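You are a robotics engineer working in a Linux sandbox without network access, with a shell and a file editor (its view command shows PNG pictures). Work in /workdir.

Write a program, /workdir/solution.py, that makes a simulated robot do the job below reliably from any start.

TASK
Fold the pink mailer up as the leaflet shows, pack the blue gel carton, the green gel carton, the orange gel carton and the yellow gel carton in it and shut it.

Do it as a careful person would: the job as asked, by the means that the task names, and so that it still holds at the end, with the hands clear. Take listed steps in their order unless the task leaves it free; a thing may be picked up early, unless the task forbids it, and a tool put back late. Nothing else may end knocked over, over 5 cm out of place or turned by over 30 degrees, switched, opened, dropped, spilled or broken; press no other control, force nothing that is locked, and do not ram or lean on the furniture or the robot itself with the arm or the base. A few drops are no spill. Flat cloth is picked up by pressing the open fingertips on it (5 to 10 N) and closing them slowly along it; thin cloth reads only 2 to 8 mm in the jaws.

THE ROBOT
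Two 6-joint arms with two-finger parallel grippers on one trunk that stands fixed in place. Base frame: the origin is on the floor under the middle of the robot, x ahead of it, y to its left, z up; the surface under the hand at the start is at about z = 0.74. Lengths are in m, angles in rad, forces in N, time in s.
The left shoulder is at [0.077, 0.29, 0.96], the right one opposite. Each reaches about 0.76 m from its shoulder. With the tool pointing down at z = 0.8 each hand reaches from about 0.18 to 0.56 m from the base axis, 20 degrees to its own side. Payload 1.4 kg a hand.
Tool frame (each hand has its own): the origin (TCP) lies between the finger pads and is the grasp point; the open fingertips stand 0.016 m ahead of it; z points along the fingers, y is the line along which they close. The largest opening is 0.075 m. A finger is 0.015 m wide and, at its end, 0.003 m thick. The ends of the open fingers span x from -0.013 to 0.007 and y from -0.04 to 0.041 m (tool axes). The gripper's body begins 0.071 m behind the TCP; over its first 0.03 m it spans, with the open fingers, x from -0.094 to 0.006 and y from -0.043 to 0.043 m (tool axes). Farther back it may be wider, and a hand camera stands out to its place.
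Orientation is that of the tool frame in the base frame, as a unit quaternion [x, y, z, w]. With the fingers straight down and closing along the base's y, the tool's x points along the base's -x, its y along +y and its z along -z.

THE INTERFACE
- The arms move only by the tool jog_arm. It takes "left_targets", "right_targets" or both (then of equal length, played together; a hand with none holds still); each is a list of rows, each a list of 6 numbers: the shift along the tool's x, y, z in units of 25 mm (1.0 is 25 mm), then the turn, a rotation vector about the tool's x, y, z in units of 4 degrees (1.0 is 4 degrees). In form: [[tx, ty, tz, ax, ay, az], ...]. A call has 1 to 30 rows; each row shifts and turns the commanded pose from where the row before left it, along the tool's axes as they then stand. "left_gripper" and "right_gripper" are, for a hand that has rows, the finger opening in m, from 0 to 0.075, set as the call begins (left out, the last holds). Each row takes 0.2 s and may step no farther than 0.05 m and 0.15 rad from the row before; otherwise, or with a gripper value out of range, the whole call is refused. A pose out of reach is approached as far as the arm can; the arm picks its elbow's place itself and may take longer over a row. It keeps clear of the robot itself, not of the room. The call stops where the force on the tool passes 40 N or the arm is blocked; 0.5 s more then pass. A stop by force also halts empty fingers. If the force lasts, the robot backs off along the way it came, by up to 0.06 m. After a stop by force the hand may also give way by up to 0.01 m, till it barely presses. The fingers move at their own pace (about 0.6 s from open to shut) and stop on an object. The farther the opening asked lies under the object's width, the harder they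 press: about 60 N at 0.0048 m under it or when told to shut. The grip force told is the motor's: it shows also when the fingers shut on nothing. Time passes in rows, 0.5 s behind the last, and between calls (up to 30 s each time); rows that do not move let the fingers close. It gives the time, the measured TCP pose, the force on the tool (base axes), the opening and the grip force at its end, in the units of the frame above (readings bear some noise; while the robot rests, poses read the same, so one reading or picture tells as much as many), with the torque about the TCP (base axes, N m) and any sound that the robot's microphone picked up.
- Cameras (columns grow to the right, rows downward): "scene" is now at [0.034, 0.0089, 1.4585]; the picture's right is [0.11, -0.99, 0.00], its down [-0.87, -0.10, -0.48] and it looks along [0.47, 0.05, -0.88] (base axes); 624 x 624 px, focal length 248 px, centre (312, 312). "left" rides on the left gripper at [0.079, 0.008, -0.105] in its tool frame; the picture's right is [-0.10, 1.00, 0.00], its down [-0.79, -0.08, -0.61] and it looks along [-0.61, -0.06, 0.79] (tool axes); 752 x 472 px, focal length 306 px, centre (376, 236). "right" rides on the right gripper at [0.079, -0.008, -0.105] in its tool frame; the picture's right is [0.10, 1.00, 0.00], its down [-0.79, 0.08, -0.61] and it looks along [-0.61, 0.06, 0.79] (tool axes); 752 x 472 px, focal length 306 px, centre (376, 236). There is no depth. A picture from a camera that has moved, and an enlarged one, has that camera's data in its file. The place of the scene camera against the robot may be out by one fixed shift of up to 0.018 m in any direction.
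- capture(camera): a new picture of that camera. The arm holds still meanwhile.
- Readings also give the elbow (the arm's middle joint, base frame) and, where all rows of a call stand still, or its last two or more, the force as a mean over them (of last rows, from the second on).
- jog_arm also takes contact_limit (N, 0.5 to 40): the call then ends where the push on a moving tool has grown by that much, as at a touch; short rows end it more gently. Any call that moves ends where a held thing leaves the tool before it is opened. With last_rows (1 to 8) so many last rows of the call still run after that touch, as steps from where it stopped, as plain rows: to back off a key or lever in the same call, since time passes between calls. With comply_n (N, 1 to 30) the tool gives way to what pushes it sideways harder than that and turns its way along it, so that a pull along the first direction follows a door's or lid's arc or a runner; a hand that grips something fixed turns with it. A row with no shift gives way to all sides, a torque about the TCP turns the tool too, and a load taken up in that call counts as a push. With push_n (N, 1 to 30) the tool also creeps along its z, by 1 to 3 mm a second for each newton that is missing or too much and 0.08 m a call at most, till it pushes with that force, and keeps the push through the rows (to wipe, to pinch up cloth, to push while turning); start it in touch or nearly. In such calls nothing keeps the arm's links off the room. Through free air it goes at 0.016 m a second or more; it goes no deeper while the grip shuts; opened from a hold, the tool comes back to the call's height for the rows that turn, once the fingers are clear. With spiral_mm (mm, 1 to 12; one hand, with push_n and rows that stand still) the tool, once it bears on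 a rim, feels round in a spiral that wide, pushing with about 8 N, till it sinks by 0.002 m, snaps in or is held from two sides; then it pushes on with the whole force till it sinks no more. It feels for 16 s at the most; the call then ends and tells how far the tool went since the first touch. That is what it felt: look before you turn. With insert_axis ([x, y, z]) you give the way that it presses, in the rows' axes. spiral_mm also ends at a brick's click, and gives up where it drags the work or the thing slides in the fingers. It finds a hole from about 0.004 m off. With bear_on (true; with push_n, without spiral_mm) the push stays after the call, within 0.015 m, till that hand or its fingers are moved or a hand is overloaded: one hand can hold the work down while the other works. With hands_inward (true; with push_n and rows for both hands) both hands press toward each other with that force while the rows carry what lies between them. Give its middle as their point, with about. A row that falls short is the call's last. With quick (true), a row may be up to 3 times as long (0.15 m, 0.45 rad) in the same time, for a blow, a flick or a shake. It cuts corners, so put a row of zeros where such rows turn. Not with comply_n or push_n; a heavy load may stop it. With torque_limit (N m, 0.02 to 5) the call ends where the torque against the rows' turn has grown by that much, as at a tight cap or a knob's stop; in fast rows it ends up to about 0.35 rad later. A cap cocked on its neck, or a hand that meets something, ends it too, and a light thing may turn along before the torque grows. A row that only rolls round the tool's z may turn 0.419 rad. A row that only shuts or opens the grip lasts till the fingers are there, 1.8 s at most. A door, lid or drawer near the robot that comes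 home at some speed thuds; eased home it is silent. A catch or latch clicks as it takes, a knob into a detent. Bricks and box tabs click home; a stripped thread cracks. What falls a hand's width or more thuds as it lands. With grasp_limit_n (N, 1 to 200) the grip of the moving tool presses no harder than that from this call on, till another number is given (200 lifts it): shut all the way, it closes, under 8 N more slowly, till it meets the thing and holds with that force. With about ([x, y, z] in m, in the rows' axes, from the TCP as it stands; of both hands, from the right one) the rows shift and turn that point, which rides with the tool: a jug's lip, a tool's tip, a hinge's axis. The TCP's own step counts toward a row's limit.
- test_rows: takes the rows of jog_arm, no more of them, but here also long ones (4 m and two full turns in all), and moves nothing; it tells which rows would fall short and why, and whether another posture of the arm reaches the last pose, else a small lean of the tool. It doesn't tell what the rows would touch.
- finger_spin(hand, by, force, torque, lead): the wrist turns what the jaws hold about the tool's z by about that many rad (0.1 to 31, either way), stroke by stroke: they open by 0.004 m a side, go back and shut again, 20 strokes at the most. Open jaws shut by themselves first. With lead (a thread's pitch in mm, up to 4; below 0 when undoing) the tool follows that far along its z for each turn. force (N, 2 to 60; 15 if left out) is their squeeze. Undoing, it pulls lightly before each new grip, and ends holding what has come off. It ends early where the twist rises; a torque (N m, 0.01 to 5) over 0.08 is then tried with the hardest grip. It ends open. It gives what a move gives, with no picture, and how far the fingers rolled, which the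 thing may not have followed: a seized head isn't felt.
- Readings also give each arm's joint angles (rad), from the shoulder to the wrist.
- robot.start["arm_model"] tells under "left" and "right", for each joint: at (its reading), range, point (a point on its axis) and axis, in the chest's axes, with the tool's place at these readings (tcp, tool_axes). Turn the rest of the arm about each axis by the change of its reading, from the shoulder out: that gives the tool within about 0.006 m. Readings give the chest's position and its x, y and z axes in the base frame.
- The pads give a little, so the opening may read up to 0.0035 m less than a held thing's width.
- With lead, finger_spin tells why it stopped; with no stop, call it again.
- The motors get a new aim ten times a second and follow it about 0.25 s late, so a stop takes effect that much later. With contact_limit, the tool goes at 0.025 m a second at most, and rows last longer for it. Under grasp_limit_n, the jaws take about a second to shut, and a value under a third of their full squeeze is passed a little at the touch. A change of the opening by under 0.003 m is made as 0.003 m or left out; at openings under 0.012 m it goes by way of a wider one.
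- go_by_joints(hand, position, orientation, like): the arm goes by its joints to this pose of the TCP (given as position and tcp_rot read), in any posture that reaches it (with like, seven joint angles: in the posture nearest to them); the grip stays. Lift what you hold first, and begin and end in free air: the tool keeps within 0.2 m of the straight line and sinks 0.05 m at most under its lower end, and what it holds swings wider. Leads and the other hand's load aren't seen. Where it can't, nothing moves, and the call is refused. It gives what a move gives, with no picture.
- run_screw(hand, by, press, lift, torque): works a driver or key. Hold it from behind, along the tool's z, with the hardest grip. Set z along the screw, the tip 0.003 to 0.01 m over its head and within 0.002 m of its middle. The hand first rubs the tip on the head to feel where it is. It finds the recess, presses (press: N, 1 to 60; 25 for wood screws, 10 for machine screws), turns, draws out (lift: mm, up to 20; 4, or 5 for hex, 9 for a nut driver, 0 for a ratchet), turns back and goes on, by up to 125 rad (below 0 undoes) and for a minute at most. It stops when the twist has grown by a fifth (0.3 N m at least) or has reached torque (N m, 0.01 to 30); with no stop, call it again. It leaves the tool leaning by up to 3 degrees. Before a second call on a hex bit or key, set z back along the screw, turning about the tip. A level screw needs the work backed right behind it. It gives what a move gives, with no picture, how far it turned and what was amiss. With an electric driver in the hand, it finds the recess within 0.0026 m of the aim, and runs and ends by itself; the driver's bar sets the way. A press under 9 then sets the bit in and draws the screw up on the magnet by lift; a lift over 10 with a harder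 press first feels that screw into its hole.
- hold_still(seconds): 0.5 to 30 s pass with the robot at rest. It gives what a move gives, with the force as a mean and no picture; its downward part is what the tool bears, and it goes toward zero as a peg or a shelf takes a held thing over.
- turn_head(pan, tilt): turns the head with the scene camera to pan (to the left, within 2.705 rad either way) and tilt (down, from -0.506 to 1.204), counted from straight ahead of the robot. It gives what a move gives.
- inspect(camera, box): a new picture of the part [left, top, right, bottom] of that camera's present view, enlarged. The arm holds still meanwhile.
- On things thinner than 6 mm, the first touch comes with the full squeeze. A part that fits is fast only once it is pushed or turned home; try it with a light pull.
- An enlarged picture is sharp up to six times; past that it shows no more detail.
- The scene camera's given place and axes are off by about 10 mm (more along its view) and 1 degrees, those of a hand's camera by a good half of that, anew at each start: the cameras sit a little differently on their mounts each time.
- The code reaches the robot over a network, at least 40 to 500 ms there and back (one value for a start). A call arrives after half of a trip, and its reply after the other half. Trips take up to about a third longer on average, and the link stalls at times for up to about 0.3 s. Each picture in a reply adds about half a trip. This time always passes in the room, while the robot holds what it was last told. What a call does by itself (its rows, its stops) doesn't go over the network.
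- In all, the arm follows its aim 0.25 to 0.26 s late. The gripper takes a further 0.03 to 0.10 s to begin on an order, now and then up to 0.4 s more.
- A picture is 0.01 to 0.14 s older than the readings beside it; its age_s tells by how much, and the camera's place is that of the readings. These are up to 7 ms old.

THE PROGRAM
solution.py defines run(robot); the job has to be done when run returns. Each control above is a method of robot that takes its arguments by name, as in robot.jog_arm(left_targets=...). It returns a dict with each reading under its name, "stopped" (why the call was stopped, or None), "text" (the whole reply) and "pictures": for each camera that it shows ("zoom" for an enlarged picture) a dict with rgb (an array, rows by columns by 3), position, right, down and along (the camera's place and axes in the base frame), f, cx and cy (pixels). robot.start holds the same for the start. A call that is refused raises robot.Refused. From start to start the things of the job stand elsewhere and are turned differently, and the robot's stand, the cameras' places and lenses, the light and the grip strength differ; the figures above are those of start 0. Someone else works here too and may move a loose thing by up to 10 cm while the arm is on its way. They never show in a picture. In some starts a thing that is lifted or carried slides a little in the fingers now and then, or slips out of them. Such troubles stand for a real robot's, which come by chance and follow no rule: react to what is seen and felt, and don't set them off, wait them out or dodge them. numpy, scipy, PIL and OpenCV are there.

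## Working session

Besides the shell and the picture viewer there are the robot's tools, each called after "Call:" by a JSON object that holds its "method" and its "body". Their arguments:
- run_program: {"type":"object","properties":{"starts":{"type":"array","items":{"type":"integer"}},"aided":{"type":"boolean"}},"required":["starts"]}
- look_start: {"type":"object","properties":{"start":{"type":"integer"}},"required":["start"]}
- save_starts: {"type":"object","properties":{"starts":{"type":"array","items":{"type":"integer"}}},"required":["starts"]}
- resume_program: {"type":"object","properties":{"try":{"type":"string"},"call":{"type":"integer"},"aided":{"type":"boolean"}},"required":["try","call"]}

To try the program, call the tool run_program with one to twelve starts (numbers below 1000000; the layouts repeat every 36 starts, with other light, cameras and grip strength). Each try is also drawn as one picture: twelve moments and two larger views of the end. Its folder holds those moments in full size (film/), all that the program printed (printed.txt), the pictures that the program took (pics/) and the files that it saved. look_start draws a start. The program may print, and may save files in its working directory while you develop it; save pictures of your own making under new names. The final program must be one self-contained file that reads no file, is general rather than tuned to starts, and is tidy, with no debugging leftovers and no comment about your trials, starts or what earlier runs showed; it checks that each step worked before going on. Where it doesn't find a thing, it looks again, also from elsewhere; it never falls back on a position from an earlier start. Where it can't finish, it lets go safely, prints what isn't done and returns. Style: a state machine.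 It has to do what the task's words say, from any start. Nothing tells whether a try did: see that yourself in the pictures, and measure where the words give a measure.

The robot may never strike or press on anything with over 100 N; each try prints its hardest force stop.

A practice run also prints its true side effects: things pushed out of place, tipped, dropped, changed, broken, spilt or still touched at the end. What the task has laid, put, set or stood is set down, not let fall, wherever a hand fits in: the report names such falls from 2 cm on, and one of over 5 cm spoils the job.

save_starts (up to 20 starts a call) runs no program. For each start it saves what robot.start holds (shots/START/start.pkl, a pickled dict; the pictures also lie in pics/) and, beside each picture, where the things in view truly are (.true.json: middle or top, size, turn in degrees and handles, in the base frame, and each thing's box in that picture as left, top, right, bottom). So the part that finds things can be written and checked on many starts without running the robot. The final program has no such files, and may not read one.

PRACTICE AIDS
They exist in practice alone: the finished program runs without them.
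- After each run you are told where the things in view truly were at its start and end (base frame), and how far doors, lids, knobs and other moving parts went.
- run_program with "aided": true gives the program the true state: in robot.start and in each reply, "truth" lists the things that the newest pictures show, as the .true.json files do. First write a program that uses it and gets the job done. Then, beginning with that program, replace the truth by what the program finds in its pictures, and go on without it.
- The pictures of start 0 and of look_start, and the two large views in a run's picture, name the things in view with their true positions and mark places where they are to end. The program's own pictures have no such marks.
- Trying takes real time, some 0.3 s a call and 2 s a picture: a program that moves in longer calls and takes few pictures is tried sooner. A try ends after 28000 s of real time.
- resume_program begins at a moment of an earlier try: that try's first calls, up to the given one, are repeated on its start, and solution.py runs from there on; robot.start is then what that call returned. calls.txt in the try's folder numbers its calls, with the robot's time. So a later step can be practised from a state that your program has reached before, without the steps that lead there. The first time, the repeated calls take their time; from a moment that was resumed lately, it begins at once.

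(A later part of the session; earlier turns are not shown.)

```bash
cd /workdir && cat exp/lab.py && cat src/70_job.py
```

```text
import pickle,time,traceback
np.set_printoptions(suppress=True,precision=1,linewidth=200)
TRUE_NAMES={'front':'front wall','back':'back wall','tuck':'tuck flap'}
def true_name(n):
    n=TRUE_NAMES.get(n,n).replace('outer','outer wall').replace('inner','inner wall').replace(' top',' wall top').replace(' wing',' lid wing')
    return 'pink mailer '+n
def true_angles(truth):
    T={t['name']:t for t in truth}; ang={n:T[true_name(n)]['now']*DEG for n in PANELS if 'now' in T.get(true_name(n),{})}
    return ang,T
def short(k): return k.replace('left ','L').replace('right ','R').replace(' ear','E').replace('front','F').replace('back','B').replace('outer','o').replace('inner','i').replace('top','t').replace('wing','w')
def fmt(a): return ' '.join('%s=%.0f'%(short(k),v/DEG) for k,v in a.items())
class Tap:
    def __init__(s,r): s.r=r; s.start=r.start; s.calls=0; s.last=r.start; s.Refused=r.Refused; s.moved=0; s.t=0; s.truth={t['name']:t for t in r.start.get('truth',[])}; s.when={}
    def __getattr__(s,k):
        f=getattr(s.r,k)
        def g(**kw):
            s.calls+=1; s.last=f(**kw); s.t=s.last.get('t',s.t)
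            if 'left_position' in s.last: s.moved=s.calls
            for t in s.last.get('truth',[]): s.truth[t['name']]=t; s.when[t['name']]=s.calls
            if s.last.get('heard'): LOG('   SOUND',s.last['heard'])
            if s.last.get('stopped'): LOG('   STOP',s.last['stopped'][:200])
            return s.last
        return g
NOTES=[]
def LOG(*a): NOTES.append(' '.join(map(str,a)))
RESUME=None; STOP_AT=None; USE_TRUTH=True
class Lab(Job):
    def __init__(s,robot):
        robot=Tap(robot); s.meta=[]; s.line=''; s.shown={}; saved=None; s.off=np.zeros(2)
        if RESUME:
            saved=pickle.load(open('/workdir/runs/%s/meta.pkl'%RESUME[0],'rb')); robot.start={**saved['start'],**robot.start,'pictures':saved['start']['pictures']}
        Job.__init__(s,robot); s.hands.note=s.note; s.start={k:v for k,v in robot.start.items()}
        if saved:
            m=[x for x in saved['looks'] if x['call']==RESUME[1]][0]; robot.calls=RESUME[1]
            for arm,(o,mt) in zip(s.body.arms,m['arms']): arm.offsets,arm.mount=o,mt; s.body.anchor(arm,arm.reading)
            s.eyes.camera,s.eyes.wood,s.seated,s.packed,s.off=m['camera'],m['wood'],set(m['seated']),m['packed'],m['off']
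            s.tries=Counter({(Step(*k) if isinstance(k,tuple) else k):v for k,v in m['tries']}); s.hands.mailer=Mailer.lying(*m['prior']); s.changing=m['changing']
            t=s.table; t.tray=Block(*saved['tray']); t.inside=saved['inside']; t.field=np.repeat(saved['field'],2,0); s.mapped=True
            t.cartons={c:Block(p,CARTON,h) for c,(p,h) in zip(m.get('colours',COLOURS),m['cartons'])}
            def look_round():
                s.look(); s.find_cartons(); return getattr(s,RESUME[2] if len(RESUME)>2 else m['state'])
            s.look_round=look_round
        for name in('bring_in','fold_walls','fold_sides','fold_lid','pack','close'):
            def wrap(f=getattr(s,name),name=name):
                def g():
                    s.state=name
                    if name==STOP_AT: raise Impasse('stop')
                    return f()
                g.__name__=name; return g
            setattr(s,name,wrap())
        s.state='calibrate'
        if saved:
            for n,a in m['true'].items(): robot.truth.setdefault(true_name(n),dict(name=true_name(n),now=a/DEG))
    def note(s,tag,arm,pic=False):
        r=s.body.reply; tr=(s.robot.capture(camera='scene') if pic and 'truth' in r and DETAIL else r).get('truth',[]); ang,T=true_angles(tr)
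        t,R=tool_pose(arm.aim,arm.side); A=about(2,s.mailer.heading); f=lambda v:' '.join('%.0f'%x for x in v@A)
        ch={k:v for k,v in ang.items() if abs(v-s.shown.get(k,0))>1*DEG}; s.shown.update(ch)
        mv=f(np.r_[np.array(T['pink mailer']['centre'][:2])*1000+s.off-s.mailer.place[:2],0])[:-2]+' %.0f'%((T['pink mailer']['yaw']-s.mailer.heading/DEG+180)%360-180) if 'pink mailer' in T else ''
        LOG(f' {tag:8s}{arm.name[0]} c{s.robot.calls} gap {arm.gap:.1f} lag',f(arm.point()-t-R@TIP),'rot',f(turn_vector(arm.pose[1]@R.T)/DEG),'F',f(np.linalg.lstsq(spot_rates(arm.q,arm.side,TIP)/(STICTION*STIFFNESS)[:,None],(arm.command-arm.reading)/STICTION,rcond=None)[0]),'|',fmt(ch),'| mv',mv,s.tabs(ang) if tag[:4] in('seat','sque') else '')
    def tabs(s,a):
        out=''
        for n in('left ','right '):
            o,t,i=(a.get(n+k,np.nan) for k in('outer','top','inner'))
            if o>1.3: out+=' u%.2f h%.2f'%(108.3-(63*np.sin(o-np.pi/2)+6.8*np.sin(o+t-np.pi/2)+64*np.sin(o+t+i-np.pi/2)),63*np.sin(o)+6.8*np.sin(o+t)+64*np.sin(o+t+i))
        return out
    def note_plan(s,step,plans):
        s.line='%s %s %.1f'%(step,''.join('LR'[p.side<0] for p in plans),plan_cost(plans)); LOG('==',s.line,'t%.0f'%s.robot.t)
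        for p in plans:
            t,R=tool_pose(p.q[2],p.side); LOG('   tip',(t+R@TIP-s.mailer.place)@s.mailer.axes,'z',R[:,2]@s.mailer.axes*10,'x',R[:,0]@s.mailer.axes*10)
    def note_check(s,good,bad): LOG('   check',good,bad)
    def note_carton(s,carton,found,colour):
        T=s.robot.truth.get(colour+' gel carton'); d=lambda p,h:'%s %.0f'%(((p-carton.middle)@carton.axes)[:2],((h-carton.heading)/DEG+90)%180-90)
        LOG('   carton',carton.middle,'hand',found and d(found.middle,found.heading),'true',T and d(np.array(T['centre'])*1000+np.r_[s.off,0],T['yaw']*DEG))
    def note_calibration(s):
        cal=s.calibration; res=[]
        for i,(pv,ax,w) in cal.fits.items():
            arm,rd,_,k=cal.shots[i]; cam=arm.camera(arm.true(rd)); m=cal.mailers[k]
            res.append(np.r_[arm.side,pivot_of(*cam)-m.point('base',pv),turn_vector(cam[1]@(m.axes@ax).T)/DEG])
        res=np.array(res); T={t['name']:t for t in s.robot.last.get('truth',[])+s.start.get('truth',[])[:0]}
        tr={t['name']:t for t in s.robot.capture(camera='scene').get('truth',[])} if 'truth' in s.robot.last else {}
        if tr: s.off=s.mailer.place[:2]-np.array(tr['pink mailer']['centre'][:2])*1000
        LOG('CAL',len(cal.fits),'/',len(cal.shots),'off',s.off,[np.sqrt(np.mean(np.square(res[res[:,0]==k,1:]),0)).round(1).tolist() for k in(1,-1)],'camshift',s.eyes.camera[0]-camera_of(s.robot.last['pictures']['scene' if 'scene' in s.robot.last['pictures'] else 'zoom'])[0])
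        for a in s.body.arms: LOG('   ',a.offsets/DEG,a.mount[0])
        if tr: LOG('   cartons',[(b.middle[:2]-np.array(tr[c+' gel carton']['centre'][:2])*1000).round().tolist() for c,b in s.table.cartons.items() if c+' gel carton' in tr])
    def follow(s):
        m=s.mailer; t=s.table
        meta=dict(call=s.robot.moved,state=s.state,arms=[(a.offsets,a.mount) for a in s.body.arms],camera=s.eyes.camera,wood=dict(s.eyes.wood),seated=list(s.seated),packed=list(s.packed),off=s.off,
            tries=[(tuple(k) if isinstance(k,tuple) else k,v) for k,v in s.tries.items()],prior=(*m.place[:2],m.heading,dict(m.angles)),changing=dict(s.changing),hidden=s.eyes.hidden(),line=s.line,
            before=getattr(s,'before',dict(m.angles)),cartons=[(b.middle,b.heading) for b in t.cartons.values()],colours=list(t.cartons))
        s.meta.append(meta)
        if USE_TRUTH:
            wide=s.eyes.wide(); meta['wide']=s.robot.calls; tr=list(s.robot.truth.values()); ang,T=true_angles(tr); m=m.folded({**s.changing,**ang})
            c=np.array(T['pink mailer']['centre'][:2])*1000+s.off; true=Mailer.lying(*c,T['pink mailer']['yaw']*DEG,m.angles)
            view=s.eyes.close(corners_of(true),30); meta['zoom']=s.robot.calls
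            x,_,counts=fit_edges(lambda x:(shifted(true,x),[view]),(3,3,DEG),(5,3,3)); new=shifted(true,x)
            new=new.folded({k:0.0 for k,v in new.angles.items() if abs(v)<1.5*DEG}); extra='fit %s %d/%d'%(x/(1,1,DEG),*counts)
        else:
            new=Job.follow(s); meta['zoom']=s.robot.calls; ang,T=true_angles(s.robot.truth.values()); extra='%.2f'%getattr(s,'trust',0)
            if ang:
                extra+=' ERR '+fmt({k:new.angles[k]-v for k,v in ang.items() if abs(new.angles[k]-v)>3.5*DEG})
                if 'pink mailer' in T: extra+=' pos %s'%(new.place[:2]-np.array(T['pink mailer']['centre'][:2])*1000-s.off).round()
        meta.update(true=ang,when={n:s.robot.when.get(true_name(n),0) for n in ang},pose=T.get('pink mailer'),result=(*new.place[:2],new.heading,dict(new.angles)))
        ch={k:v for k,v in new.angles.items() if abs(v-meta['before'][k])>2.5*DEG or k in s.changing}; s.before=dict(new.angles); s.shown=dict(new.angles)
        LOG('## c%d'%meta['call'],s.line,'->',fmt(ch),'| (%.0f,%.0f,%.0f)'%(*new.place[:2],pose_of(new)[2]/DEG+90),'moved %.0f'%np.linalg.norm(new.place-s.mailer.place),extra); s.line='(look)'
        return new
DETAIL=True
_print=print
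def print(*a): LOG('!!',*a); _print(*a)
def run(robot):
    t0=time.process_time(); lab=Lab(robot)
    try: lab.run()
    except Exception: print(traceback.format_exc()[-900:])
    t=lab.table; _print('t %.0f calls %d cpu %.0f'%(lab.robot.t,lab.robot.calls,time.process_time()-t0))
    open('notes.txt','w').write('\n'.join(NOTES)+'\n')
    pickle.dump(dict(start=lab.start,looks=lab.meta,tray=t.tray and (t.tray.middle,2*t.tray.half,t.tray.heading),inside=t.inside,field=t.field[::2]),open('meta.pkl','wb'))
# ---------------------------------------------------------------- the job

MOST_TRIES, MOST_TROUBLES, MOST_DRAGS = 5, 25, 5
HEAD_PANS = [0.0, 0.2, -0.2, 0.5, -0.5]


class Job:
    """The state machine. Each state does a piece of the job, looks at what came of it and gives the next state."""

    def __init__(self, robot):
        self.robot, self.body = robot, Body(robot)
        self.eyes, self.hands, self.calibration = Eyes(self.body), Hands(self.body), Calibration(self.body.arms)
        self.tries, self.drags, self.seated, self.packed, self.changing = Counter(), 0, set(), [], {}
        self.hands.mailer, self.wary, self.mapped, self.upset = Mailer.lying(400, 0, 0), True, False, False

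    @property
    def mailer(self):
        return self.hands.mailer

    @property
    def table(self):
        return self.hands.table

    @property
    def degrees(self):
        return {name: angle / DEG for name, angle in self.mailer.angles.items()}

    def run(self):
        state, troubles = self.look_round, 0
        while state:
            try:
                self.recover()
                state = state()
            except (Trouble, self.robot.Refused) as trouble:
                troubles += 1
                print(f'Trouble in {state.__name__}: {trouble}')
                self.upset = True
                if isinstance(trouble, Impasse) or troubles > MOST_TROUBLES:
                    return self.give_up(state)
        print('Done: the mailer is folded, packed and shut.')

    # ---- the states

    def look_round(self):
        """Find the flat mailer and the cartons, and map the table."""
        self.count('look round')
        for arm in self.body.arms:
            self.body.anchor(arm, arm.reading)
            self.hands.go(arm, np.r_[arm.aim[0], PARKED[1:]])
            self.hands.park(arm)
        self.eyes.aim_head(HEAD_PANS[self.tries['look round'] - 1])
        self.hands.mailer = search_mailer(self.eyes.wide(), self.mailer, np.arange(0, 360, 4) * DEG)
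        self.fit_scene_camera(self.eyes.close(corners_of(self.mailer), 45), 1.0)
        self.eyes.wood['scene'] = wood_colour([self.eyes.last.seen_from(*self.eyes.camera)], self.mailer)
        self.map_table()
        return self.calibrate

    def calibrate(self):
        """Let each hand's camera see the flat mailer, first where it lies and then where the work is to begin."""
        self.count('calibrate')
        first, shots = not self.calibration.guesses, []
        for arm in self.body.arms:
            arm.opening = 0.0
            scene = Scene(self.mailer, self.table, self.body.other(arm).balls())
            for q in survey_postures(scene, arm, self.mailer.point('base', EDGE_POINT[EDGE_IS_CUT][::2]), 5 if first else 8):
                self.hands.go(arm, q, 40.0)
                view = self.eyes.hand(arm)
                shots.append((arm, arm.reading, view))
            self.hands.park(arm)
        view = self.eyes.close(corners_of(self.mailer), 45)
        self.check_unmoved(view)
        aims = [arm.as_read(arm.aim) for arm in self.body.arms]
        self.hands.mailer = self.calibration.add(self.mailer, shots)
        for arm, aim in zip(self.body.arms, aims):
            arm.aim = arm.true(aim)
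            views = [view.seen_from(*arm.camera(arm.true(reading))) for own, reading, view in shots if own is arm]
            self.eyes.wood[arm.name] = wood_colour(views, self.mailer)
        self.fit_scene_camera(view, 1e-3)
        self.map_table()
        self.note_calibration()  #DBG
        if first:
            return self.bring_in
        return self.fold_walls if self.calibration.good_shots() >= 6 else self.calibrate

    def bring_in(self):
        """Slide the flat mailer to where its front wall can be folded."""
        flat, raised = self.mailer.angles, {**self.mailer.angles, **Step('pry front').outcome()}
        pry, fold = Step('pry front').choices(flat), Step('fold front').choices(raised)

        def cost_at(mailer):
            cost = plan_cost(best_plans(pry, mailer, self.table))
            return cost if cost > POOR_PLAN else max(cost, plan_cost(best_plans(fold, mailer.folded(raised), self.table)))

        remote = pose_distance(pose_of(self.mailer), HOME) > 220 and not self.drags
        return self.bring_in if self.improve_place(cost_at, cost_at(self.mailer) + remote, GOOD_PLAN) else self.calibrate

    def fold_walls(self):
        return self.fold_walls if self.fold(wall_steps(self.degrees, self.tries)) else self.fold_sides

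    def fold_sides(self):
        return self.fold_sides if self.fold(side_steps(self.degrees, self.tries, self.seated)) else self.fold_lid

    def fold_lid(self):
        return self.fold_lid if self.fold(lid_steps(self.degrees, self.tries)) else self.pack

    def pack(self):
        """Pack one more carton, or bring one within reach."""
        self.find_cartons()
        if not self.table.cartons:
            return self.close

        def cost_at(mailer):
            return packing_cost(mailer, self.table, len(self.packed))

        if self.improve_place(cost_at, cost_at(self.mailer), 0.5, 30):
            return self.pack
        for last in (False, False, True):
            kind, colour, plan = carton_plan(self.mailer, self.table, len(self.packed))
            self.note_plan(f'{kind} {colour}', [plan])  #DBG
            if self.carton_lies_still(self.hands.approach(plan), colour) or last:
                break
            self.hands.clear()
        self.count(f'{kind} the {colour} carton')
        self.check_unmoved()
        self.move_carton(kind, colour, plan)
        self.drags = 0
        self.look()
        return self.pack

    def close(self):
        """Shut the lid, and see that it stays shut."""
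        slope = 180 - self.degrees['back'] - self.degrees['lid']
        if slope < 5:
            self.body.wait(10)
            self.look()
            return None if 180 - self.degrees['back'] - self.degrees['lid'] < 5 else self.close
        self.fold([Step('shut' if slope < 16 else 'close')])
        return self.close

    # ---- acting

    def count(self, act):
        self.tries[act] += 1
        if self.tries[act] > MOST_TRIES:
            raise Impasse(f'{act} did not work')

    def fold(self, steps):
        """Do one of some steps, or slide the mailer to where one can be done; tells whether there was any."""
        if not steps:
            return False
        options = {step: step.choices(self.mailer.angles) for step in steps}
        step, plans = min(((step, best_plans(options[step], self.mailer, self.table)) for step in steps), key=lambda each: plan_cost(each[1]))

        def cost_at(mailer):
            return plan_cost(best_plans([choice for each in steps[:2] for choice in options[each]], mailer, self.table))

        if not self.improve_place(cost_at, plan_cost(plans), GOOD_PLAN * len(plans or [1])):
            if not plans:
                raise Impasse(f'no way to {step}')
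            self.note_plan(step, plans)  #DBG
            self.hands.approach(plans[-1])
            self.check_unmoved()
            self.count(step)
            self.drags, self.changing = 0, step.outcome()
            clicked = self.hands.work(self.action(step.kind), *plans)
            self.look()
            if clicked:
                self.seated.add(step.side)
        return True

    def action(self, kind):
        hands = self.hands
        if kind == 'curl side':
            return lambda plan: hands.overfold(plan, 35)
        return {'pry front': hands.pry, 'pry ear': hands.pry, 'pry side': hands.pry, 'fold front': hands.overfold,
                'raise back': hands.overfold, 'fold back': hands.overfold, 'fold tuck': hands.overfold,
                'roll first side': hands.roll, 'roll side': hands.roll, 'seat side': hands.roll,
                'close': hands.close}.get(kind, hands.stroke)

    def move_carton(self, kind, colour, plan):
        """Rake a carton or carry it, and note where it should then be."""
        cartons = self.table.cartons
        self.table.cartons = {other: snug(block) for other, block in cartons.items() if other != colour}
        try:
            self.hands.rake(plan) if kind == 'rake' else self.hands.carry(plan, self.unmoved)
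            if kind == 'pack':
                self.packed.append(colour)
                del cartons[colour]
            else:
                cartons[colour] = plan.track.facts['goal']
        finally:
            self.table.cartons = cartons

    def improve_place(self, cost_at, cost, good, most=80):
        """Slide the mailer toward a better place unless it lies well enough; tells whether it was moved."""
        if cost <= good * (1 + self.drags) or self.drags >= MOST_DRAGS:
            return False
        route = Route(self.mailer, self.table, not self.packed)
        cell, least = route.find_place(cost_at, most)
        if not least < cost - 0.15:
            return False
        self.drags += 1
        plan, end = route.drag(cell)
        self.note_plan('drag to %s' % (pose_of(end) / (1, 1, DEG) + (0, 0, 90)).round(), [plan])  #DBG
        self.hands.approach(plan)
        self.check_unmoved()
        self.hands.drag(plan, end)
        self.look()
        return True

    def recover(self):
        if self.upset:
            self.hands.let_go()
            if self.mapped:
                self.look()
            self.upset = False

    def give_up(self, state):
        with contextlib.suppress(Trouble, self.robot.Refused):
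            self.hands.let_go()
            self.hands.clear()
        loose = [colour for colour in COLOURS if colour not in self.packed]
        print(f"Not done: stopped in {state.__name__}; the mailer is not shut; cartons not packed: {', '.join(loose) or 'none'}.")

    # ---- looking

    def fit_scene_camera(self, view, loose):
        self.hands.mailer, view, _, (good, bad) = fit_camera(self.mailer, view, (15, DEG), FAR_REACHES, loose)
        if good < 3 * bad or good < 100:
            raise Trouble('the flat mailer was not found')
        self.eyes.camera = view.place, view.axes

    def map_table(self):
        self.find_cartons()
        self.table.tray = tray_under(self.table.cartons.values())
        self.table.survey(self.eyes.last, self.eyes.wood['scene'], self.mailer)
        self.mapped = True

    def look(self):
        """Take the hands away and see how the mailer is now."""
        self.hands.clear()
        self.hands.mailer, self.changing = self.follow(), {}

    def unmoved(self, view=None):
        good, bad = agreement(self.mailer, view or self.eyes.close(corners_of(self.mailer), 30))
        self.note_check(good, bad)  #DBG
        wary, self.wary = self.wary, bad < 1.5 * good + 15
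        return self.wary or not wary

    def check_unmoved(self, view=None):
        if not self.unmoved(view):
            raise Trouble('the mailer has been moved')

    def carton_lies_still(self, arm, colour):
        """See from nearby whether a carton lies where it was thought to; if it doesn't, find where it is."""
        known, found = self.table.cartons[colour], self.carton_in(self.eyes.hand(arm), arm.name, colour)
        self.note_carton(known, found, colour)  #DBG
        if not found:
            self.hands.clear()
            self.find_cartons(colour)
            return False
        along, across, _ = abs((found.middle - known.middle) @ known.axes)
        if along < 12 and across < 5 and abs(np.sin(found.heading - known.heading)) < 0.17:
            return True
        self.table.cartons[colour] = found
        return False

    def find_cartons(self, doubted=None):
        """See which cartons are packed and where the others lie. One that the lid hides stays where it was last seen."""
        wide, spots, seen = self.eyes.wide(), {}, {}
        for colour in COLOURS:
            pixels = colour_patch(wide, self.eyes.wood['scene'], colour)
            if pixels is not None and len(pixels):
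                spots[colour] = wide.on_level(wide.place + wide.rays(np.median(pixels, axis=0)), TABLE + 30)
        while spots:
            first = next(iter(spots.values()))
            group = [colour for colour, spot in spots.items() if np.linalg.norm(spot - first) < 260]
            view = self.eyes.close([spots.pop(colour) for colour in group], 75)
            seen.update({colour: self.carton_in(view, 'scene', colour) for colour in group})
        cartons = {**{colour: packed_carton(self.mailer, place) for place, colour in enumerate(self.packed)}, **self.table.cartons}
        for colour in COLOURS:
            known, found = cartons.get(colour), seen.get(colour)
            hidden = known and colour != doubted and visible_share(wide, self.mailer, known) < 0.55
            if not hidden or found and np.linalg.norm(found.middle - known.middle) > 45:
                cartons[colour] = found or self.search_carton(colour, known)
        self.packed = []
        for place in range(len(COLOURS)):
            here = [colour for colour, carton in cartons.items() if lies_at(self.mailer, carton, place)]
            if not here:
                break
            self.packed.append(here[0])
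            del cartons[here[0]]
        self.table.cartons = cartons

    def search_carton(self, colour, known):
        """Look with the hands' cameras round the place where a carton was last seen."""
        self.count('finding the cartons')
        for arm in sorted(self.body.arms, key=lambda arm: -arm.side * known.middle[1]) if known else ():
            scene, found = Scene(self.mailer, self.table, self.body.other(arm).balls()), None
            for q in survey_postures(scene, arm, known.middle + np.pad(90 * COMPASS, ((0, 0), (0, 1))), 4):
                if not found:
                    self.hands.go(arm, q, 40.0)
                    found = self.carton_in(self.eyes.hand(arm), arm.name, colour)
            self.hands.park(arm)
            if found:
                return found
        raise Trouble(f'the {colour} carton is not in sight')

    def carton_in(self, view, camera, colour):
        """A carton in a view, on the level of whatever it lies on; or None."""
        level, wood = TABLE + TRAY[2], self.eyes.wood.get(camera, self.eyes.wood['scene'])
        for _ in range(2):
            carton, tried = find_carton(view, wood, colour, level, self.mailer), level
            if carton and self.table.tray and self.table.tray.room(np.r_[carton.middle[:2], TABLE, 0]) > 1:
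                level = TABLE + BOARD * (self.mailer.distance('base', np.r_[carton.middle[:2], TABLE][None])[0] < 5)
            if level == tried:
                break
        return carton


def packed_carton(mailer, place):
    return Block(mailer.point('base', (CARTON_PLACES[place][0], 0, (BOARD + CARTON[2]) / 2)), CARTON, mailer.heading + np.pi / 2)


def lies_at(mailer, carton, place):
    u, v, _ = (carton.middle - mailer.place) @ mailer.axes
    return abs(u - 1.05 * CARTON_PLACES[place][0]) < 17 and abs(v) < 28 and abs(np.cos(carton.heading - mailer.heading)) < 0.3


def run(robot):
    Job(robot).run()
```

```bash
cd /workdir && cat src/20_card.py src/38_steps.py src/50_sight.py src/52_find_card.py; cat runs/073_start23/calls.txt | tail -5; head -3 runs/073_start23/calls.txt; wc -l runs/073_start23/calls.txt
```

```text
# ---------------------------------------------------------------- the mailer
# Its own frame: u to the right, v from the front wall toward the lid, w up from the middle of the board.

BOARD = 2.8
HALF_DEPTH, HALF_WIDTH, WALL = 66.5, 108.3, 63.0
EAR_AT, WING_AT, LID_AT, TUCK_AT, LID_DEPTH = 105.0, 96.6, 129.5, 258.5, 129.0
EAR_SHAPE = [(105, 69.8), (163.5, 69.8), (167.2, 73.3), (167.2, 111.8), (142.2, 125.1), (105, 127.8)]
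WING_SHAPE = [(96.6, 131.8), (106.1, 133.8), (115.5, 138.9), (124.8, 147.3), (134.1, 158.4), (143.3, 174.2),
              (150.6, 187.2), (150.6, 233.5), (96.6, 251.9)]
TUCK_SHAPE = [(92.4, 258.5), (92.4, 293), (90, 303.5), (83, 311.5), (71, 315)]
SIDES = {1: 'right', -1: 'left'}


class Panel:
    """A rigid part of the blank: its outline when flat and the crease that joins it to its parent."""

    def __init__(self, parent, hinge, outward, outline):
        self.parent = parent
        self.hinge = np.array([*hinge, 0.0])
        self.outward = np.array([*outward, 0.0])
        self.axis = np.cross(self.outward, UP)
        outline = np.array(outline, float)
        edges = np.roll(outline, -1, 0) - outline
        if (outline[:, 0] * edges[:, 1] - outline[:, 1] * edges[:, 0]).sum() < 0:
            outline = outline[::-1]
            edges = np.roll(outline, -1, 0) - outline
        self.outline = np.c_[outline, np.zeros(len(outline))]
        self.normals = unit(np.c_[edges[:, 1], -edges[:, 0], np.zeros(len(outline))])
        self.offsets = (self.normals * self.outline).sum(1)
        self.middle = self.outline.mean(0)
        self.radius = np.linalg.norm(self.outline - self.middle, axis=1).max()


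def make_panels():
    def rectangle(u0, u1, v0, v1):
        return [(u0, v0), (u1, v0), (u1, v1), (u0, v1)]

    panels = {
        'base': Panel(None, (0, 0), (0, 1), rectangle(-HALF_WIDTH, HALF_WIDTH, -HALF_DEPTH, HALF_DEPTH)),
        'front': Panel('base', (0, -HALF_DEPTH), (0, -1), rectangle(-EAR_AT, EAR_AT, -LID_AT, -HALF_DEPTH)),
        'back': Panel('base', (0, HALF_DEPTH), (0, 1), rectangle(-EAR_AT, EAR_AT, HALF_DEPTH, LID_AT)),
        'lid': Panel('back', (0, LID_AT), (0, 1), rectangle(-WING_AT, WING_AT, LID_AT, TUCK_AT)),
        'tuck': Panel('lid', (0, TUCK_AT), (0, 1), TUCK_SHAPE + [(-u, v) for u, v in TUCK_SHAPE[::-1]])}
    for side, name in SIDES.items():
        for part, parent, at, shape in (
                ('front ear', 'front', EAR_AT, [(u, -v) for u, v in EAR_SHAPE]),
                ('back ear', 'back', EAR_AT, EAR_SHAPE),
                ('outer', 'base', HALF_WIDTH, rectangle(HALF_WIDTH, 171.3, -68, 68)),
                ('top', name + ' outer', 171.3, rectangle(171.3, 178.1, -64.4, 64.4)),
                ('inner', name + ' top', 178.1, [(178.1, -64.3), (238.9, -60.8), (238.9, 60.8), (178.1, 64.3)]),
                ('wing', 'lid', WING_AT, WING_SHAPE)):
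            panels[f'{name} {part}'] = Panel(parent, (side * at, 0), (side, 0), [(side * u, v) for u, v in shape])
    return panels


PANELS = make_panels()


class Mailer:
    """Where the mailer lies and how far each crease is folded."""

    def __init__(self, place, axes, angles=None):
        self.place, self.axes = np.array(place, float), axes
        self.angles = {**dict.fromkeys(PANELS, 0.0), **(angles or {})}
        self.frames = {'base': (self.place, axes)}
        for name, panel in PANELS.items():
            if panel.parent:
                origin, parent_axes = self.frames[panel.parent]
                own_axes = parent_axes @ about(int(panel.axis[0] == 0), panel.axis.sum() * self.angles[name])
                self.frames[name] = origin + (parent_axes - own_axes) @ panel.hinge, own_axes

    @classmethod
    def lying(cls, x, y, heading, angles=None):
        return cls((x, y, TABLE + BOARD / 2), about(2, heading), angles)

    @property
    def heading(self):
        return np.arctan2(self.axes[1, 0], self.axes[0, 0])

    def folded(self, angles):
        return Mailer(self.place, self.axes, {**self.angles, **angles})

    def point(self, name, flat):
        """Where points of a panel, given as on the flat blank, are now."""
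        origin, axes = self.frames[name]
        return origin + np.asarray(flat, float) @ axes.T

    def way(self, name, flat):
        return np.asarray(flat, float) @ self.frames[name][1].T

    def distance(self, name, points):
        """Distance of points from a panel's surface."""
        panel, (origin, axes) = PANELS[name], self.frames[name]
        normals = np.vstack([panel.normals, UP]) @ axes.T
        offsets = np.append(panel.offsets, 0) + normals @ origin
        values = normals.astype(points.dtype) @ points.T - offsets[:, None].astype(points.dtype)
        return np.hypot(np.maximum(values[:-1].max(0), 0), values[-1]) - BOARD / 2
# ---------------------------------------------------------------- the folding steps and their order


def with_holder(track, us, vs):
    count = len(track.stations)
    shapes = [track.stations[k].mailer for k in (0, count // 3, count // 2, count - 5, count - 1)]
    return track, hold_track(shapes, [(u, v) for u in us for v in vs])


class Step(namedtuple('Step', 'kind side name', defaults=(0, None))):
    """One act of folding, on some side of the mailer or on a named panel."""

    def __str__(self):
        return f"{self.kind} ({self.name or SIDES.get(self.side, 'middle')})"

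    def choices(self, angles):
        """The ways to do it: each a track for the working arm and, where the mailer has to be held, one for the other."""
        kind, side, name = self
        away = [-side * u for u in (70, 45, 20)], [-30, 0, 30]
        if kind == 'pry front':
            return [(pry_track(angles, 'front', 63.0, [-90.0, -60, -30, 30, 60, 90], 45 * DEG), None)]
        if kind == 'fold front':
            return [(front_track(angles, lead * DEG, OVERFOLD), None) for lead in (0, 15, 30, 45)]
        if kind == 'pry ear':
            return [(pry_track(angles, name, 62.2, [85.0, 92, 100], 48 * DEG, 12.0), None)]
        if kind == 'raise back':
            return [(back_track(angles, side, 0.0, 62 * DEG), None)]
        if kind == 'fold back':
            return [(back_track(angles, side, lead * DEG, OVERFOLD - DEG), None) for lead in (0, 20)]
        if kind == 'pry side':
            return [(pry_track(angles, name, 60.8, [-12.0, 0, 12], 40 * DEG, 15.0), None),
                    (pry_track(angles, name, 63.6, [-35.0, 35], 40 * DEG, 15.0), None)]
        if kind == 'fold ear':
            return [with_holder(ear_track(angles, name, 150 * DEG), [-70, -35, 0, 35, 70], [-30, 0, 30])]
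        if kind == 'lift side':
            return [with_holder(lift_track(angles, side, steepness), *away) for steepness in (1, 0.85)]
        if kind == 'curl side':
            return [(curl_track(angles, side, 83 * DEG), None)]
        if kind == 'roll first side':
            upright, cinch = {**angles, 'front': 91 * DEG, 'back': 91 * DEG}, cinch_track(angles, -side)
            return [(roll_track(upright, side, steepness), cinch) for steepness in (1, 0.85)]
        if kind == 'roll side':
            return [with_holder(roll_track(angles, side, steepness), *away) for steepness in (1, 0.85)]
        if kind == 'seat side':
            return [with_holder(seat_track(angles, side), *away)]
        if kind == 'fold tuck':
            return [with_holder(tuck_track(angles, 122 * DEG, lean * DEG), [-70, -35, 0, 35, 70], [-35, -10]) for lean in (32, 42)]
        if kind == 'fold wing':
            return [with_holder(wing_track(angles, side, 148 * DEG), [-35 * side, 0, 35 * side, 70 * side], [-30, 0, 30])]
        return [(closing_track(angles) if kind == 'close' else shut_track(angles), None)]

    def outcome(self):
        """The angles that it is meant to leave."""
        kind, side, name = self
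        outer, top, inner = flap_names(side or 1)
        seated = {outer: 90, top: 82, inner: 98, 'front': 89, 'back': 89}
        degrees = {'pry front': {'front': 23}, 'fold front': {'front': 82}, 'pry ear': {name: 24},
                   'raise back': {name: 30, 'back': 32}, 'fold back': {name: 4, 'back': 80}, 'pry side': {name: 19},
                   'fold ear': {name: 89}, 'lift side': {outer: 51, inner: 19}, 'curl side': {outer: 45, top: 47, inner: 15},
                   'roll first side': seated, 'roll side': seated, 'seat side': seated,
                   'fold tuck': {'tuck': 66, 'lid': -16},
                   'fold wing': {name: 89}, 'close': {'lid': 90, 'tuck': 90}, 'shut': {'lid': 90, 'tuck': 90}}[kind]
        return {panel: angle * DEG for panel, angle in degrees.items()}


def wall_steps(degrees, tries):
    if degrees['front'] < 72 - 5 * tries[Step('fold front')]:
        return [Step('pry front' if degrees['front'] < 13 else 'fold front')]
    ears = [(side, ear_names(side)[1]) for side in SIDES]
    if degrees['back'] < 72 - 5 * sum(tries[Step('fold back', *ear)] for ear in ears):
        if degrees['back'] > 18:
            return [Step('fold back', *ear) for ear in ears]
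        return [Step('raise back', *ear) for ear in ears if degrees[ear[1]] > 13] or [Step('pry ear', *ear) for ear in ears]
    return []


def side_steps(degrees, tries, seated):
    flat = [side for side in SIDES if degrees[flap_names(side)[0]] < 25 and side not in seated]
    pries = [Step('pry side', side, flap_names(side)[2]) for side in flat if sum(map(degrees.get, flap_names(side))) < 12]
    ears = [[step for step in (Step('fold ear', side, ear_names(side)[wall]) for side in flat)
             if degrees[step.name] < 84 - 4 * tries[step]] for wall in (1, 0)]
    begun = []
    for side in set(SIDES) - set(flat) - seated:
        outer, top, _ = map(degrees.get, flap_names(side))
        if outer < 80:
            begun.append(Step('curl side' if top < 30 else 'roll side' if seated else 'roll first side', side))
        elif not tries[Step('seat side', side)]:
            begun.append(Step('seat side', side))
    return begun or pries or ears[0] + ears[1] or [Step('lift side', side) for side in flat[:1]]


def lid_steps(degrees, tries):
    if degrees['tuck'] < 50 - 8 * tries[Step('fold tuck')]:
        return [Step('fold tuck')]
    wings = [Step('fold wing', side, f'{name} wing') for side, name in SIDES.items()]
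    return [step for step in wings if degrees[step.name] < 84 - 4 * tries[step]]
# ---------------------------------------------------------------- pictures

PLATFORM = np.array([(x, y, z) for x in (-110, 30, 175) for y in range(-440, 441, 20) for z in (TABLE + 60, 900)], float)


def camera_of(picture):
    """The place and axes of a picture's camera as the robot tells them."""
    axes = np.array([picture['right'], picture['down'], picture['along']], float).T
    return 1000 * np.array(picture['position'], float), Rotation.from_matrix(axes).as_matrix()


class View:
    """A picture, its camera's place and axes, and the part of it that the arms hide."""

    def __init__(self, picture, camera, arms=()):
        self.place, self.axes = camera
        self.focal, self.centre = picture['f'], np.array([picture['cx'], picture['cy']]) - 0.5
        self.rgb = np.asarray(picture['rgb'], 'f4')
        red, green, blue = np.moveaxis(np.log(cv2.GaussianBlur(self.rgb, (0, 0), 0.8) + 12), -1, 0)
        self.red, self.blue, self.light = red - green, blue - green, (red + green + blue) / 3
        self.pink = self.red + self.blue
        self.open = np.pad(np.ones(np.subtract(red.shape, 6), 'f4'), 3)
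        for x, y, z, radius in arms:
            self.hide_ball(np.array([x, y, z]), radius)
        self.hide(PLATFORM)

    def hide(self, corners):
        """Rule out the part of the picture that a convex body covers."""
        corners = corners[(corners - self.place) @ self.axes[:, 2] > 8]
        if len(corners) > 2:
            cv2.fillConvexPoly(self.open, cv2.convexHull(self.pixels(corners).astype('i4')), 0)

    def hide_ball(self, middle, radius):
        distance = np.linalg.norm(middle - self.place)
        if distance > 1.2 * radius:
            around = np.linspace(0, 2 * np.pi, 16)
            ring = np.c_[np.cos(around), np.sin(around), 0 * around] @ tool_axes(middle - self.place, (0.1, 1, 0.2)).T
            self.hide(middle + ring * radius / np.sqrt(1 - (radius / distance) ** 2))

    def seen_from(self, place, axes):
        view = copy.copy(self)
        view.place, view.axes = place, axes
        return view

    def pixels(self, points):
        local = (points - self.place) @ self.axes
        return self.centre + self.focal * local[..., :2] / np.maximum(local[..., 2:], 1e-3)

    def rays(self, pixels):
        return np.concatenate([(pixels - self.centre) / self.focal, np.ones(pixels.shape[:-1] + (1,))], -1) @ self.axes.T

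    def on_level(self, points, height=TABLE):
        """The points at some height that lie behind or before some points."""
        rays = points - self.place
        return self.place + rays * (height - self.place[2]) / np.minimum(rays[..., 2:], -1e-6)

    def from_above(self, *layers):
        """Some layers of the picture, laid out on the cells of the ground."""
        pixels = self.pixels(Ground.POINTS)
        return [self.at(layer, pixels) for layer in layers]

    @staticmethod
    def at(layer, pixels):
        return map_coordinates(layer, [pixels[..., 1], pixels[..., 0]], order=1)


class Ground:
    """A grid of cells over the table."""

    CELL, CORNER, SHAPE = 4.0, np.array([0.0, -900.0]), (275, 450)
    POINTS = np.dstack([CORNER + CELL * np.moveaxis(np.indices(SHAPE), 0, -1), np.full(SHAPE, TABLE)])

    @classmethod
    def cells(cls, points):
        return (points[..., :2] - cls.CORNER) / cls.CELL

    @classmethod
    def index(cls, points):
        cells = np.clip(np.round(cls.cells(points)).astype(int), 0, np.subtract(cls.SHAPE, 1))
        return cells[..., 0], cells[..., 1]

    @classmethod
    def at(cls, layer, points):
        return layer[cls.index(points)]

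    @classmethod
    def fill(cls, polygons):
        """The cells under some convex polygons."""
        mask = np.zeros(cls.SHAPE, 'u1')
        for polygon in polygons:
            corners = np.round(8 * cls.cells(polygon)[:, ::-1]).astype('i4')
            cv2.fillConvexPoly(mask, cv2.convexHull(corners), 1, shift=3)
        return mask


def grown(mask, cells):
    """A mask grown by some cells, or shrunk where their number is negative."""
    disc = cv2.getStructuringElement(cv2.MORPH_ELLIPSE, (2 * abs(cells) + 1,) * 2)
    return (cv2.dilate if cells > 0 else cv2.erode)(mask.astype('u1'), disc) > 0
# ---------------------------------------------------------------- finding the mailer in pictures

NAMES = list(PANELS)
CORNERS = np.array([panel.outline[np.arange(11) % len(panel.outline)] for panel in PANELS.values()])


def edge_samples():
    """Points round each panel, off the thumb notch and the tabs: panel, point, outward way, and whether it is cut there."""
    flat, samples = Mailer(np.zeros(3), np.eye(3)), []
    for index, (name, panel) in enumerate(PANELS.items()):
        for a, b, normal in zip(panel.outline, np.roll(panel.outline, -1, 0), panel.normals):
            count = int(np.linalg.norm(b - a) / 5)
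            for point in a + np.outer((np.arange(count) + 0.5) / max(count, 1), b - a):
                u, v = abs(point[:2])
                if not (name == 'front' and u < 14 and v > 100 or u > 238 and 20 < v < 51):
                    samples.append((index, point, normal))
    panels, points, normals = map(np.array, zip(*samples))
    return panels, points, normals, np.min([flat.distance(name, points + normals) for name in PANELS], axis=0) > 0.1 - BOARD / 2


EDGE_PANEL, EDGE_POINT, EDGE_NORMAL, EDGE_IS_CUT = edge_samples()


def frames_of(mailer):
    return [np.array(part) for part in zip(*(mailer.frames[name] for name in NAMES))]


def corners_of(mailer):
    origins, axes = frames_of(mailer)
    return origins[:, None] + CORNERS @ np.swapaxes(axes, 1, 2)


def card_depth(mailer, eye, rays):
    """How many of their lengths some rays go before they meet the card; infinite where they miss it."""
    corners, normals = corners_of(mailer) - eye, frames_of(mailer)[1][:, :, 2]
    offsets = (corners[:, 0] * normals).sum(1)[:, None]
    fences = np.cross(corners[:, :-1], corners[:, 1:]) * np.sign(offsets)[:, :, None]
    inside = (fences.astype('f4') @ rays.T.astype('f4')).min(1) > 0
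    return np.where(inside, abs(offsets / (normals @ rays.T + 1e-12)), np.inf).min(0)


def outline_marks(mailer, view):
    """The samples at which the pink should end in a view: their panels, flat points, pixels and outward ways there."""
    origins, axes = frames_of(mailer)
    axes = axes[EDGE_PANEL]
    middles, out, face = origins[EDGE_PANEL] + apply(axes, EDGE_POINT), apply(axes, EDGE_NORMAL), axes[:, :, 2]
    sight = unit(middles - view.place)
    facing = (sight * face).sum(1)
    lift = -np.sign(facing) * np.where(EDGE_IS_CUT | ((sight * out).sum(1) > 0), 1, -1) * BOARD / 2
    points = middles + lift[:, None] * face
    pixels = view.pixels(points)
    along, outward = (view.pixels(points + way) - pixels for way in (np.cross(face, out), out))
    normals = unit(along[:, ::-1] * (1, -1))
    normals *= np.sign((normals * outward).sum(1))[:, None]
    good = np.flatnonzero((abs(facing) > 0.12) & (view.at(view.open, pixels) > 0.99))
    good = good[card_depth(mailer, view.place, points[good] - view.place) > 1]
    scale = np.linalg.norm(along[good], axis=1, keepdims=True)
    good = good[np.isinf(card_depth(mailer, view.place, view.rays(pixels[good] + (2 + 3 * scale) * normals[good])))]
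    return EDGE_PANEL[good], EDGE_POINT[good] + np.outer(lift[good], UP), pixels[good], normals[good]


def strongest(response, steps, reach):
    """For each row the place and height of its highest peak, with a liking for near ones."""
    peaks = (response[:, 1:-1] >= response[:, :-2]) & (response[:, 1:-1] >= response[:, 2:])
    best = 1 + (peaks * response[:, 1:-1] * np.exp(-0.5 * (steps[1:-1] / reach) ** 2)).argmax(1)
    before, peak, after = (response[np.arange(len(best)), best + k] for k in (-1, 0, 1))
    shift = 0.25 * (after - before) / np.maximum(2 * peak - before - after, 1e-6)
    return steps[best] + shift, peak * peaks[np.arange(len(best)), best - 1]


def measure_outline(mailer, view, reach):
    """Where the pink does end near each mark: panel, flat point, outward way, place along that way, and if found."""
    panels, points, pixels, normals = outline_marks(mailer, view)
    steps = np.arange(-reach - 3, reach + 3.1, 0.5)
    lines = pixels[:, None] + steps[:, None] * normals[:, None]
    pink, clear = view.at(view.pink, lines), view.at(view.open, lines) > 0.99
    shift, height = strongest((pink[:, :-4] - pink[:, 4:]) * clear[:, :-4] * clear[:, 4:], steps[2:-2], reach)
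    return panels, points, normals, (pixels * normals).sum(1) + shift, height > 0.1


def agreement(mailer, view, reach=5):
    """How many of the marks have an edge nearby, and how many don't."""
    found = measure_outline(mailer, view, reach)[-1]
    return found.sum(), (~found).sum()


def fit_edges(model, spread, reaches):
    """Fit the numbers of a model, which gives the mailer and the views, to the card's edges.

    Gives the numbers, their covariance, and how many of the marks lie on an edge and how many don't.
    """
    spread = np.asarray(spread, float)
    x = np.zeros(len(spread))

    def misses(numbers):
        mailer, views = model(numbers * spread)
        origins, axes = frames_of(mailer)
        return np.concatenate([(view.pixels(origins[panels] + apply(axes[panels], points)) * normals).sum(1) - targets
                               for view, (panels, points, normals, targets, _) in zip(views, marks)])

    for reach in reaches:
        mailer, views = model(x * spread)
        marks = [measure_outline(mailer, view, reach) for view in views]
        found, miss, start, scale = np.concatenate([mark[-1] for mark in marks]), misses(x), x, max(reach / 4, 1.0)
        rates = np.array([misses(x + step) - miss for step in 1e-3 * np.eye(len(x))]).T / 1e-3
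        for width in (2, 1.4, 1, 1):
            now = miss + rates @ (x - start)
            weights = found / (1 + (now / (width * scale)) ** 2) ** 2 / scale ** 2
            information = rates.T @ (weights[:, None] * rates) + np.eye(len(x))
            x = x - np.linalg.solve(information, rates.T @ (weights * now) + x)
    good = found & (abs(misses(x)) < 1.5)
    return x * spread, np.linalg.inv(information) * np.outer(spread, spread), (good.sum(), (~good).sum())


def pivot_of(place, axes):
    """The point about which a camera is taken to be turned; for a hand's camera it lies near the fingertips."""
    return place + 130 * axes[..., 2]


def shifted(mailer, x):
    return Mailer.lying(*(mailer.place[:2] + x[:2]), mailer.heading + x[2], mailer.angles)


def fit_camera(mailer, view, spread, reaches, loose=1e-3):
    """The mailer and the view with its camera put where the outline shows it to be, and how well that is known."""
    pivot = pivot_of(view.place, view.axes)

    def model(x):
        rotation = turn(x[3:6])
        return shifted(mailer, x[6:]), [view.seen_from(pivot + x[:3] + rotation @ (view.place - pivot), rotation @ view.axes)]

    x, covariance, counts = fit_edges(model, np.r_[np.repeat(spread, 3), loose * np.array([50, 50, 0.1])], reaches)
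    return model(x)[0], model(x)[1][0], covariance[:6, :6], counts


def search_mailer(view, mailer, turns):
    """The mailer shifted, and turned by one of some angles, so that its shape covers the pink of a wide view best."""
    pink, blue, light, clear = view.from_above(view.pink, view.blue, view.light, view.open)
    wood = (clear > 0.99) & (blue < np.percentile(blue[clear > 0.99], 12))
    least = np.median(pink[wood]) + np.interp(light, [5.25, 5.5], [0.3, 0.13])
    evidence = np.pad(np.clip((pink - least) / 0.08, -1, 1) * clear, 60).astype('f4')
    best = -np.inf, mailer
    for angle in turns:
        tried = Mailer.lying(*mailer.place[:2], mailer.heading + angle, mailer.angles)
        shadow = view.on_level(corners_of(tried))
        away = np.r_[Ground.POINTS[137, 225, :2] - (shadow.min((0, 1)) + shadow.max((0, 1)))[:2] / 2, 0]
        shape = Ground.fill(shadow + away)[57:218, 145:306]
        scores = cv2.matchTemplate(evidence, (2.0 * shape - grown(shape, 8)).astype('f4'), cv2.TM_CCORR)
        cell = np.unravel_index(scores.argmax(), scores.shape)
        if scores[cell] / shape.sum() > best[0]:
            shift = away[:2] + Ground.CELL * (np.array(cell) + 20 - (137, 225))
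            share = 1 - (corners_of(tried)[..., 2].mean() - TABLE) / (view.place[2] - TABLE)
            best = scores[cell] / shape.sum(), Mailer.lying(*(tried.place[:2] + share * shift), tried.heading, tried.angles)
    return best[1]
824 1506.5 s jog_arm
825 1509.6 s jog_arm
826 1510.4 s go_by_joints
827 1510.5 s capture
828 1510.6 s inspect
1 0.8 s go_by_joints
2 2.0 s jog_arm
3 5.4 s jog_arm
828 runs/073_start23/calls.txt
```

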